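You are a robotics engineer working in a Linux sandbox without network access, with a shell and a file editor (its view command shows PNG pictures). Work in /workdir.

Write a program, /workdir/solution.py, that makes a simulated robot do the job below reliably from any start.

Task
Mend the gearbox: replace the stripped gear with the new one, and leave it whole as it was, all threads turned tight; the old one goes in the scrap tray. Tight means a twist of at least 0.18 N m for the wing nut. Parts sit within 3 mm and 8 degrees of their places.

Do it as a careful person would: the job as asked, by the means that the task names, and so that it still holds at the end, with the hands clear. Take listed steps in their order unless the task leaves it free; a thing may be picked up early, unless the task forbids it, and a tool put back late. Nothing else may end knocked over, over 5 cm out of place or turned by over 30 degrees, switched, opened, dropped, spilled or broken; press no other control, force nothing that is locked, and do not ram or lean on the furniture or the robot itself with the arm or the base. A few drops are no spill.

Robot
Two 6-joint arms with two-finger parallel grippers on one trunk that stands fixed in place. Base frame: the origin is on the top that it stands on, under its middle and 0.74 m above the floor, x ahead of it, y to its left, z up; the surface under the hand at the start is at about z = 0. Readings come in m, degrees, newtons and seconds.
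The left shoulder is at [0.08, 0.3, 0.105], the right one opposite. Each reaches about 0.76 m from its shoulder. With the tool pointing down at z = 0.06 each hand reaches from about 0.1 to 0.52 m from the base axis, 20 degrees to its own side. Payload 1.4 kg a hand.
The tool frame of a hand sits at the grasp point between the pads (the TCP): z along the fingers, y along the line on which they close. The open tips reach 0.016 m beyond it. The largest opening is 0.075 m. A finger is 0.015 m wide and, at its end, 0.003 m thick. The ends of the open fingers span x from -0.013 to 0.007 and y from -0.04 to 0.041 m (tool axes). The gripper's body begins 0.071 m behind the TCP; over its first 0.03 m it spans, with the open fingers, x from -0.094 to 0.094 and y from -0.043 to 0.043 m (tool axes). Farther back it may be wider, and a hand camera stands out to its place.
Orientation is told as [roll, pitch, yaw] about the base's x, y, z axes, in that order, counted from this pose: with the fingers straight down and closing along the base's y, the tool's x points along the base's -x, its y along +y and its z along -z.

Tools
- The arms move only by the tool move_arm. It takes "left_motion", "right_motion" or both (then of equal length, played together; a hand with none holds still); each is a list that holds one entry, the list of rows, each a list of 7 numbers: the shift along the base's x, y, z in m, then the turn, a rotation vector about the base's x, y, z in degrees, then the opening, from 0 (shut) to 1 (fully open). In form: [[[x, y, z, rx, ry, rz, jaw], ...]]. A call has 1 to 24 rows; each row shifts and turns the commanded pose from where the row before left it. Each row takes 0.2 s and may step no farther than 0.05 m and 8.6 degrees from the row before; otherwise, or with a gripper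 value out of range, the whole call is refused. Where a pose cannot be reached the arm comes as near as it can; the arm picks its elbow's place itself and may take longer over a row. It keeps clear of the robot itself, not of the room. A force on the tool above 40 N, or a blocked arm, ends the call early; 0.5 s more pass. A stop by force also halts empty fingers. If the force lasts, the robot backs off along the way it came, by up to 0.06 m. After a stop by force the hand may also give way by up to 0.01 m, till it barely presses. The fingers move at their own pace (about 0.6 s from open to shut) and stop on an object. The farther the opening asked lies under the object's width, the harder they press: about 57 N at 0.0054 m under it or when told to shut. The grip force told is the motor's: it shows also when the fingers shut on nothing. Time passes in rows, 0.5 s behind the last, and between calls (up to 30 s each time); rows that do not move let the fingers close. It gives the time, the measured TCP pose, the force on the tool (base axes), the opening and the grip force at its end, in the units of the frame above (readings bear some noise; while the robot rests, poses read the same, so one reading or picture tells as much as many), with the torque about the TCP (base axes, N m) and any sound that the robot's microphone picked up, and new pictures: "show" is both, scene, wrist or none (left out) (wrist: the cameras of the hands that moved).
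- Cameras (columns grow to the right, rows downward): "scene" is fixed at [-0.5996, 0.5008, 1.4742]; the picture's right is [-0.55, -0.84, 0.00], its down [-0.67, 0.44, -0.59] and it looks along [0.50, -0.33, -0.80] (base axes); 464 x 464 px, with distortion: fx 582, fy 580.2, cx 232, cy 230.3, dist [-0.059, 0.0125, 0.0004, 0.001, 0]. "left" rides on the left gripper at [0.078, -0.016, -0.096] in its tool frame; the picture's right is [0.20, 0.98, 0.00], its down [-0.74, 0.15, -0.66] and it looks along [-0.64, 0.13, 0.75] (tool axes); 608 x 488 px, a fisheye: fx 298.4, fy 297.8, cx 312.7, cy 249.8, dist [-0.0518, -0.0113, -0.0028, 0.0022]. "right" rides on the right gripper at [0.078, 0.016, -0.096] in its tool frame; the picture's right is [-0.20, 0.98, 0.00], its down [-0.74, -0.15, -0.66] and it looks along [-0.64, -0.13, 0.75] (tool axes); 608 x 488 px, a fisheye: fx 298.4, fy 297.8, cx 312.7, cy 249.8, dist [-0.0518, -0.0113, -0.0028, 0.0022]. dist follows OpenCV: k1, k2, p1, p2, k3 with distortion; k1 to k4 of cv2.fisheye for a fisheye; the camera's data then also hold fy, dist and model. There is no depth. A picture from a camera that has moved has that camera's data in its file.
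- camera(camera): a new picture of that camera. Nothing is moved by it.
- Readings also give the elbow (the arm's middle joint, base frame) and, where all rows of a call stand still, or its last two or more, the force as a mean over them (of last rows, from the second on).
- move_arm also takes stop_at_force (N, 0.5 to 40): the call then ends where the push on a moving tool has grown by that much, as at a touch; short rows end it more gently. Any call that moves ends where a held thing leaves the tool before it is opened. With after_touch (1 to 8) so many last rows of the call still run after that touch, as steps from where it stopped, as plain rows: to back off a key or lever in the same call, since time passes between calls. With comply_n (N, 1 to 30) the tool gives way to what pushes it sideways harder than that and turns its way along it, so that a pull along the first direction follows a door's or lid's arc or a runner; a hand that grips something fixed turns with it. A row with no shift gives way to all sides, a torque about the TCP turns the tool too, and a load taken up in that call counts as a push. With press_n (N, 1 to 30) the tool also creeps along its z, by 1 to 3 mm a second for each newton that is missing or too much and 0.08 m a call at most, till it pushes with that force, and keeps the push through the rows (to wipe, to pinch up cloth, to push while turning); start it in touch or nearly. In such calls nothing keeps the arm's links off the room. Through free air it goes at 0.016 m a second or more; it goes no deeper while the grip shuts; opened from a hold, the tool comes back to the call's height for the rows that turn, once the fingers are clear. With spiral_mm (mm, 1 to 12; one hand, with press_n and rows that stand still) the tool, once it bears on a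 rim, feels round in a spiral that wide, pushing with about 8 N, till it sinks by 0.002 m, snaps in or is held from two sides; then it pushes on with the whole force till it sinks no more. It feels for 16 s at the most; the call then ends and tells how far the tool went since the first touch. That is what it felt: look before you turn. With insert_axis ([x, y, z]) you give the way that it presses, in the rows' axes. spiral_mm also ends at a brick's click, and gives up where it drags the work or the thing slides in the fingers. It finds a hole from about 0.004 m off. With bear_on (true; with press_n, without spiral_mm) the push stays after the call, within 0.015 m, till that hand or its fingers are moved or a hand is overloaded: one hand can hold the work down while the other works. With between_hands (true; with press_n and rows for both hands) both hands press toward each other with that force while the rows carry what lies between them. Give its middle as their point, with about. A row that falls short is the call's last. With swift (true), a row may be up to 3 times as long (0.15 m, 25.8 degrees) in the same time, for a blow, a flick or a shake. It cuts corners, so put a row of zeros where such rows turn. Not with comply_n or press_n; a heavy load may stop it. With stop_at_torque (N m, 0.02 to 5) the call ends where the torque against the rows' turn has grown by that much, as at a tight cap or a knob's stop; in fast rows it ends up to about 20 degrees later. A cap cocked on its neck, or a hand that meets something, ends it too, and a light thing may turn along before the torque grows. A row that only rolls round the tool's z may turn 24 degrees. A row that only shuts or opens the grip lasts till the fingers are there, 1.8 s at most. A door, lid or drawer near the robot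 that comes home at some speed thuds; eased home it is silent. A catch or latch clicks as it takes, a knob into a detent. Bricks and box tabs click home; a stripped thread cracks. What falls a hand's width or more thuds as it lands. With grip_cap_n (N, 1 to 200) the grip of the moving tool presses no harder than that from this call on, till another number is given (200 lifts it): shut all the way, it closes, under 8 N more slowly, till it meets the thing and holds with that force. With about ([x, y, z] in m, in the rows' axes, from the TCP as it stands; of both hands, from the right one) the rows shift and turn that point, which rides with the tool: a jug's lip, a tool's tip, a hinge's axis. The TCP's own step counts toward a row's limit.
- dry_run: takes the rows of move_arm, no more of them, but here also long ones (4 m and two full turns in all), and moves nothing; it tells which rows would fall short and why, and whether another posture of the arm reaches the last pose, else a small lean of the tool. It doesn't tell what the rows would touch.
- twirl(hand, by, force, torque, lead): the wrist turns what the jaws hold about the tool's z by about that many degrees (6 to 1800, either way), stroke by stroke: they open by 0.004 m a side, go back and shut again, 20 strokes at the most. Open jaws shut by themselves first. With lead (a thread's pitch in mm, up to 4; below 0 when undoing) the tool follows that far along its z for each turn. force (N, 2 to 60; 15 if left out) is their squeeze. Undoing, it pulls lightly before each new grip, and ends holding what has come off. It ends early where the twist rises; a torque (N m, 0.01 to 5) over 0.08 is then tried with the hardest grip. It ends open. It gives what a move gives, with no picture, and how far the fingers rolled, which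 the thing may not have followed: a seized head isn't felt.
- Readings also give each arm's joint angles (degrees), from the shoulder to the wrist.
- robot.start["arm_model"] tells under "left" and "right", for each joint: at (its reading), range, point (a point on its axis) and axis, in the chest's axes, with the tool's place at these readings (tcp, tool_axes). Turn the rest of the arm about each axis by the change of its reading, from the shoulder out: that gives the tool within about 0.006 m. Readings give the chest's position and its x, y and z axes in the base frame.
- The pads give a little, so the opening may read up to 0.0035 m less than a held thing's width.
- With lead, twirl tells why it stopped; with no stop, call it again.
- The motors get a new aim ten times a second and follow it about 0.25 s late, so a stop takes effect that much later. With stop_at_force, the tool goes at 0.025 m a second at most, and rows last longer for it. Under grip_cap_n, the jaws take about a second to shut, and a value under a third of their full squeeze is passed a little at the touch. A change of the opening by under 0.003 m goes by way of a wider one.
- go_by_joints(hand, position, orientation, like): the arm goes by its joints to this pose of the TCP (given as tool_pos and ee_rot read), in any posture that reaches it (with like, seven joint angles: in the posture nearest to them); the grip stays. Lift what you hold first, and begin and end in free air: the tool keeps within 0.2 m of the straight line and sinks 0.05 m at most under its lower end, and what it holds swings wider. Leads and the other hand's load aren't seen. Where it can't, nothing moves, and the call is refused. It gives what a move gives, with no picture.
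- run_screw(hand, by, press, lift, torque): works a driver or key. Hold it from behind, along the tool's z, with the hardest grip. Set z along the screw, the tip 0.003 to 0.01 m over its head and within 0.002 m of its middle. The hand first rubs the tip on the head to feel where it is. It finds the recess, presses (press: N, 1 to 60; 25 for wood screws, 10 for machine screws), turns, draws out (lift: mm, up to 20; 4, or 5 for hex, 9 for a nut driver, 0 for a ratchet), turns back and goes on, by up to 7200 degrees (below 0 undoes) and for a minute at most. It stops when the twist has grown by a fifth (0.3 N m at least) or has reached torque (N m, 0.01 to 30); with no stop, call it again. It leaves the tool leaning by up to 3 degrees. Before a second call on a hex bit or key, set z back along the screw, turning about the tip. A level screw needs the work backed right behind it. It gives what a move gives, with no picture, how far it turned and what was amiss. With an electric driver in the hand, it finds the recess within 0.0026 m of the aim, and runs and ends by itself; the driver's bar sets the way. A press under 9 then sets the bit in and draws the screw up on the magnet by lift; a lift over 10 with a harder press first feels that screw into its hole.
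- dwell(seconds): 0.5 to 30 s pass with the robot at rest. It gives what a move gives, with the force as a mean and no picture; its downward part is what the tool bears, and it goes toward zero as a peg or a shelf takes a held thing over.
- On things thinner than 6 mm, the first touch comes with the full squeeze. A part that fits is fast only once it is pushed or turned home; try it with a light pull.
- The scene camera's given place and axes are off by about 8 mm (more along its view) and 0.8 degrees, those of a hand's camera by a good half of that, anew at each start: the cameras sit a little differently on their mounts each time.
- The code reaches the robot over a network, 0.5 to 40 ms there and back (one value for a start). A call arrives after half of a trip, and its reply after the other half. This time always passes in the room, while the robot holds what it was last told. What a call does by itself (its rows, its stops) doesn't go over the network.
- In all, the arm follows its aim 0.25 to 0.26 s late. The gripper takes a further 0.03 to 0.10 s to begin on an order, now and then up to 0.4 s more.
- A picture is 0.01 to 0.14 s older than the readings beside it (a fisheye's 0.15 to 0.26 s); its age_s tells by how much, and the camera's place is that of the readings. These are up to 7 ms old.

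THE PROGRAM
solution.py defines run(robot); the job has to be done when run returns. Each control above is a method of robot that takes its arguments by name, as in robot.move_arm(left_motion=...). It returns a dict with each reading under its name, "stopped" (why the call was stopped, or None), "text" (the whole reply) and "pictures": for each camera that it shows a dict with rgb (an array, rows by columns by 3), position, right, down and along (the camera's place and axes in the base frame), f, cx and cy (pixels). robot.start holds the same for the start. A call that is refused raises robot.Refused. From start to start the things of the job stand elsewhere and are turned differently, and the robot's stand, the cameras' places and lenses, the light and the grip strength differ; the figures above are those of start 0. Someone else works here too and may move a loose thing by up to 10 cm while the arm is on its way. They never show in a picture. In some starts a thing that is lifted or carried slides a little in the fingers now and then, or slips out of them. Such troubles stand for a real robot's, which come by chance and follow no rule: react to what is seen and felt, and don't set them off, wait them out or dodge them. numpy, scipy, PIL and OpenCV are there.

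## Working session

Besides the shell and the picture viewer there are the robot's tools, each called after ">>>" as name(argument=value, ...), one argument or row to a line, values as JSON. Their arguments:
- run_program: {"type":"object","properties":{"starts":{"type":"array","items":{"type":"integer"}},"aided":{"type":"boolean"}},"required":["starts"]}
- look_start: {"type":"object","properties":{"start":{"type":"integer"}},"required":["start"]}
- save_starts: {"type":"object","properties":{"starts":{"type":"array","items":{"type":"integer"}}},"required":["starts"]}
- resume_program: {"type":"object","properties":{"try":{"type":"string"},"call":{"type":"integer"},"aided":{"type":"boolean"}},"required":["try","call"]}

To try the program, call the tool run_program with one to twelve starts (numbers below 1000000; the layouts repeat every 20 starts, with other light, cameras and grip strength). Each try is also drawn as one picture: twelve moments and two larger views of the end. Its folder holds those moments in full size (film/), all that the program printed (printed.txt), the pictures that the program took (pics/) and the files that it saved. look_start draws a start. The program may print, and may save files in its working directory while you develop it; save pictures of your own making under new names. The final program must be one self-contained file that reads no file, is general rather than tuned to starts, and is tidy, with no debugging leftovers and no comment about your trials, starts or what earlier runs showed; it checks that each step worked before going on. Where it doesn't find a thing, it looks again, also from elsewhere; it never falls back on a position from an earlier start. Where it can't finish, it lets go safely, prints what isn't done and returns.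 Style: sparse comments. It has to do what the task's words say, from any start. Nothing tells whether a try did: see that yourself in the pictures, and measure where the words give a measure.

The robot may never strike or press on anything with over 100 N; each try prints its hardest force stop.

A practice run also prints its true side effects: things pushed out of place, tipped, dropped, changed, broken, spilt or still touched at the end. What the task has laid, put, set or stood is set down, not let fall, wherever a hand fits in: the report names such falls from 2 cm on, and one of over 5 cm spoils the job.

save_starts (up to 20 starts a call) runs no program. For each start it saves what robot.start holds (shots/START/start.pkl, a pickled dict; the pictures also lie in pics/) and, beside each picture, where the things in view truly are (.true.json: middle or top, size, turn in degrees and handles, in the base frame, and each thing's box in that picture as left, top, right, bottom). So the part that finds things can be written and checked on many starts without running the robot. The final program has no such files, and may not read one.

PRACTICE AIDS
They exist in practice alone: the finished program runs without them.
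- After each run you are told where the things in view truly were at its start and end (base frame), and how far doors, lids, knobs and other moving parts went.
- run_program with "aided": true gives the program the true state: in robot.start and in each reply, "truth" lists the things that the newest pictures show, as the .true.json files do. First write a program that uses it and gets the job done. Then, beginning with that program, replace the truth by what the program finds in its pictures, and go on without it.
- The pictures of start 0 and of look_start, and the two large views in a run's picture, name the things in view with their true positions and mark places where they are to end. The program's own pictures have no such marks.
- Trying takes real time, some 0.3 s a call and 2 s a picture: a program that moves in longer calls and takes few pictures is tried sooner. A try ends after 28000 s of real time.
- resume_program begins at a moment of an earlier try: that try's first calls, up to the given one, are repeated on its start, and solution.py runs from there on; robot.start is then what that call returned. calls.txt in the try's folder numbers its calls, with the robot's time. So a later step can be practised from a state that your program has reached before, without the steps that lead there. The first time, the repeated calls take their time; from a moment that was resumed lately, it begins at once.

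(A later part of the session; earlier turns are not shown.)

View /tmp/s216.png

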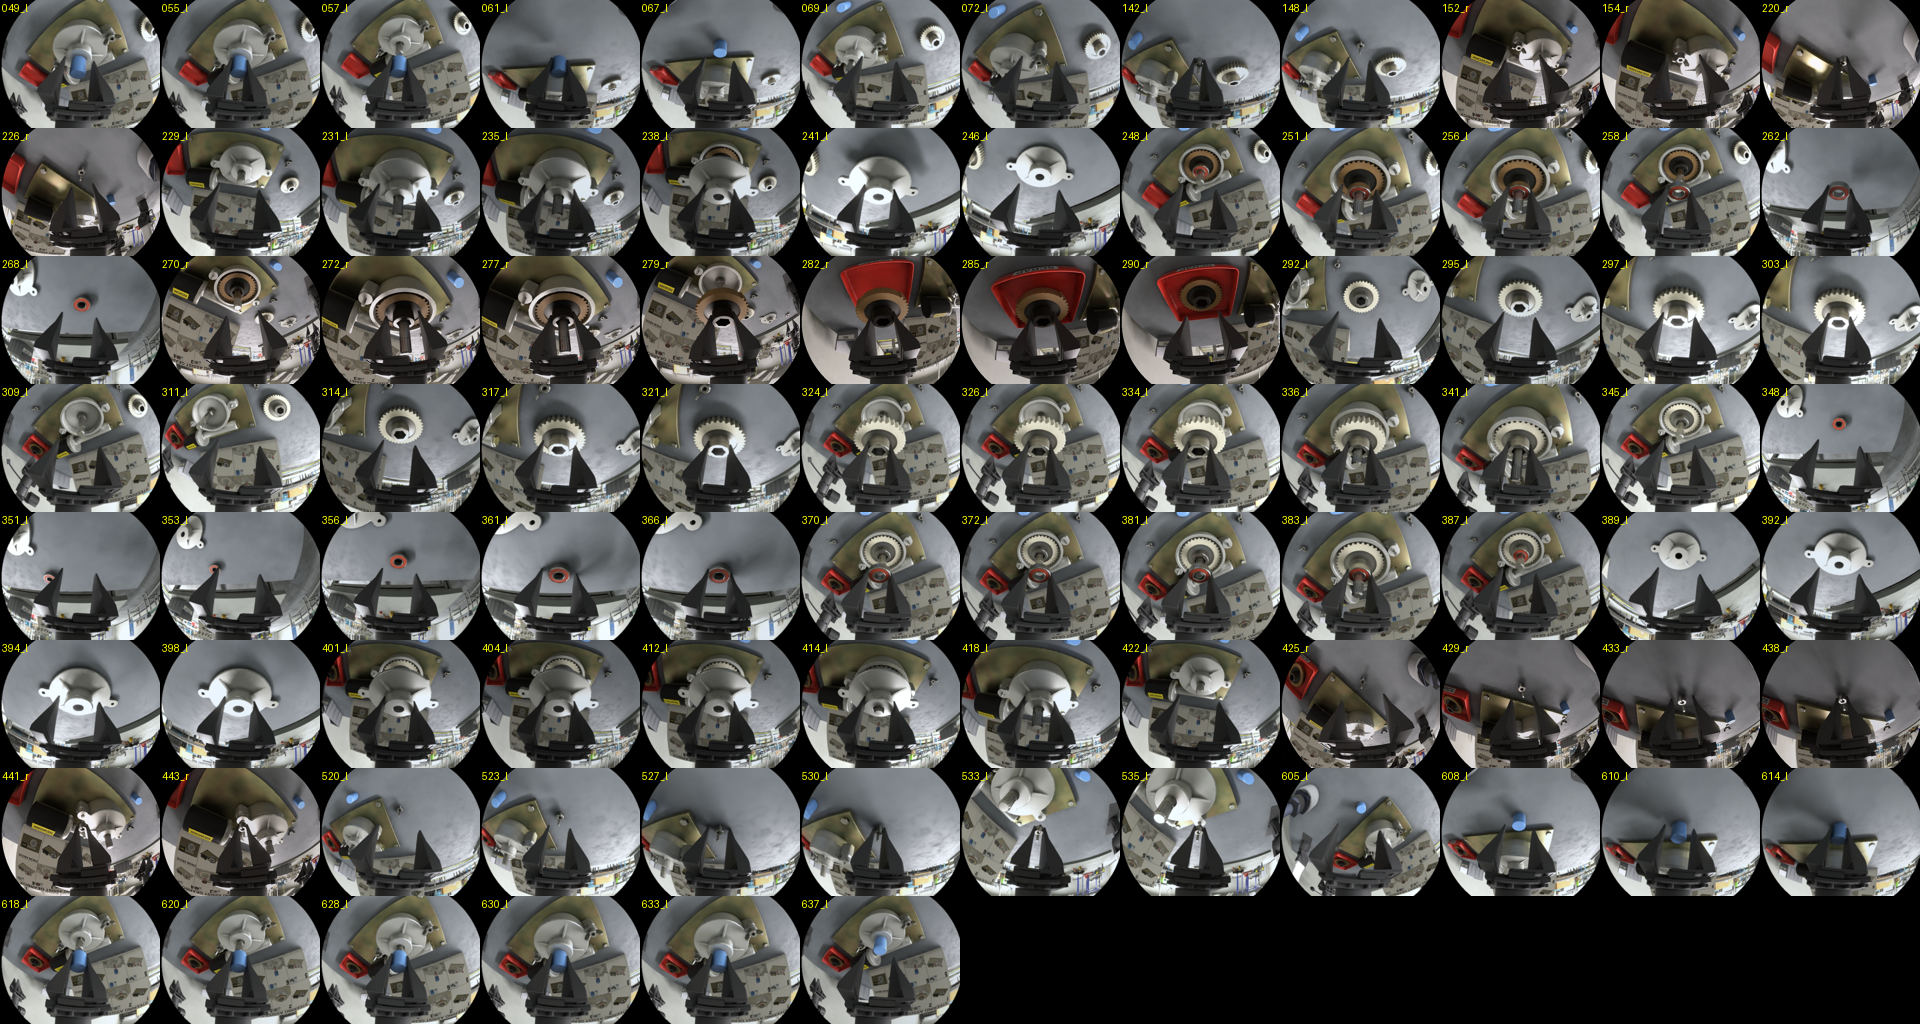

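View /tmp/s218.png

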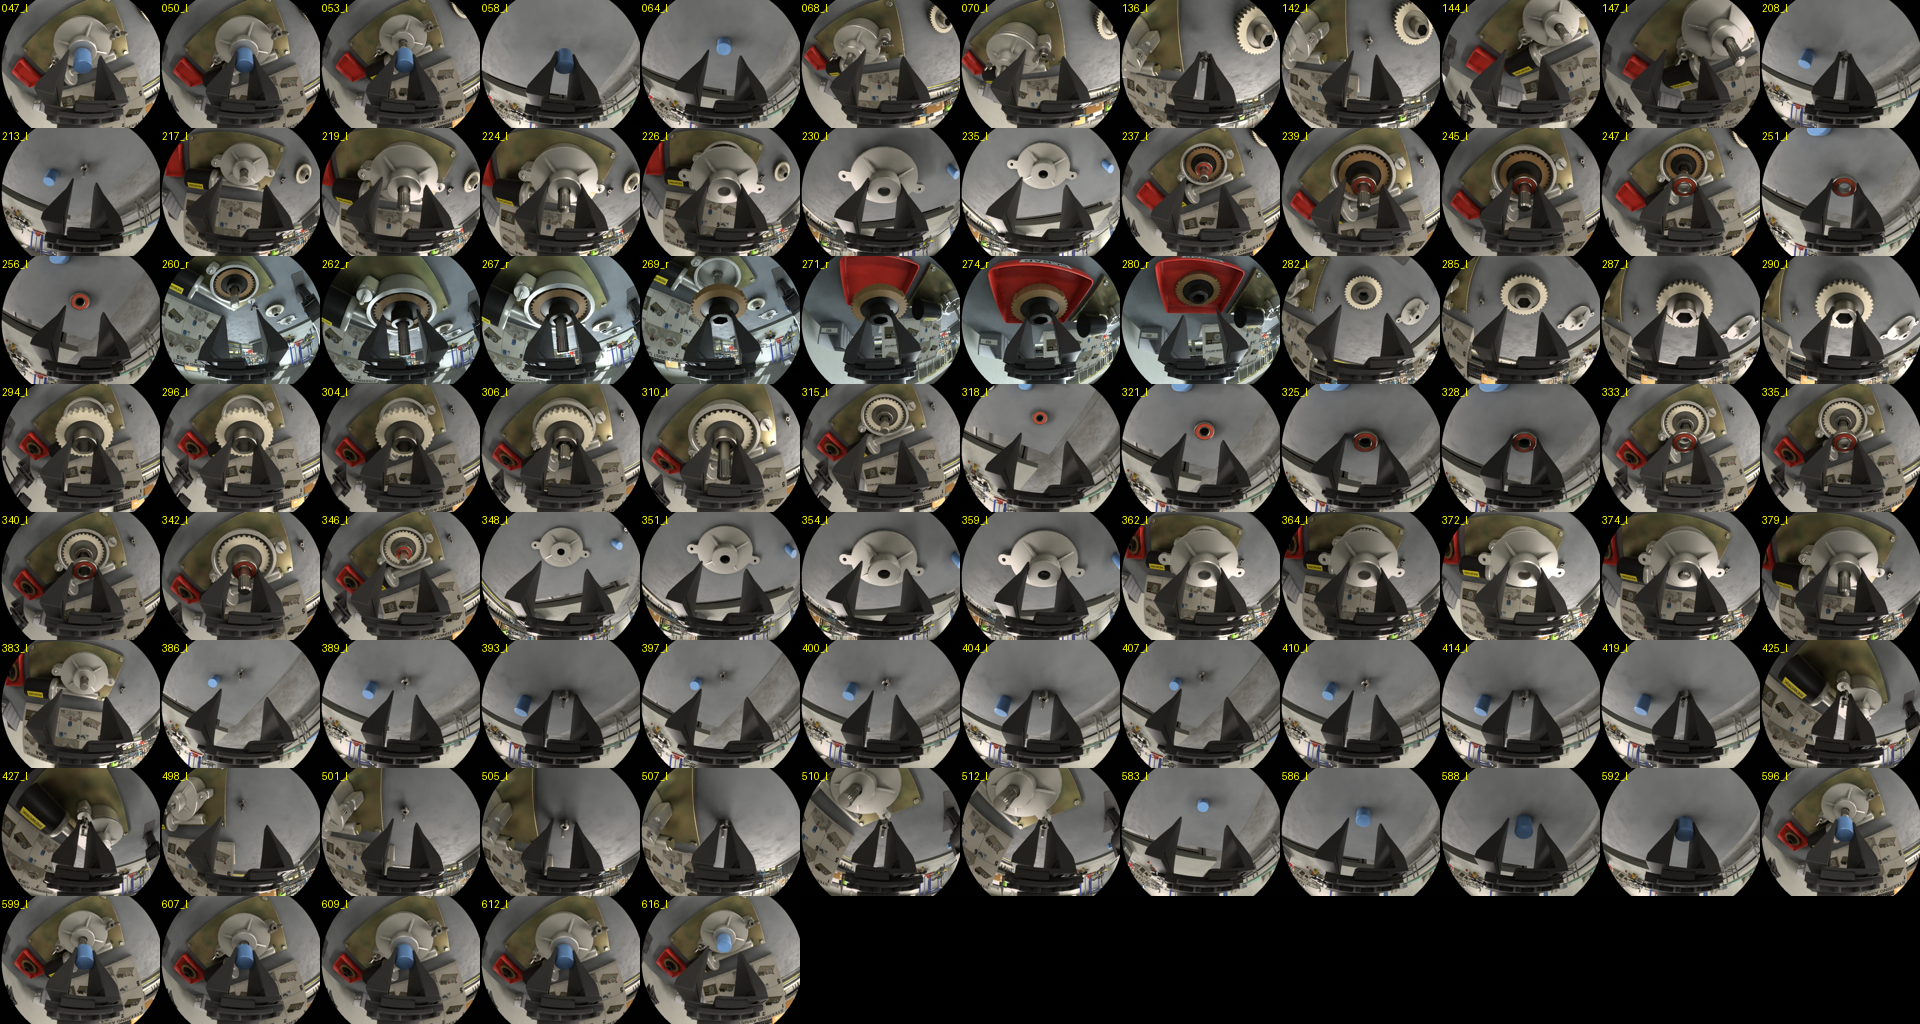

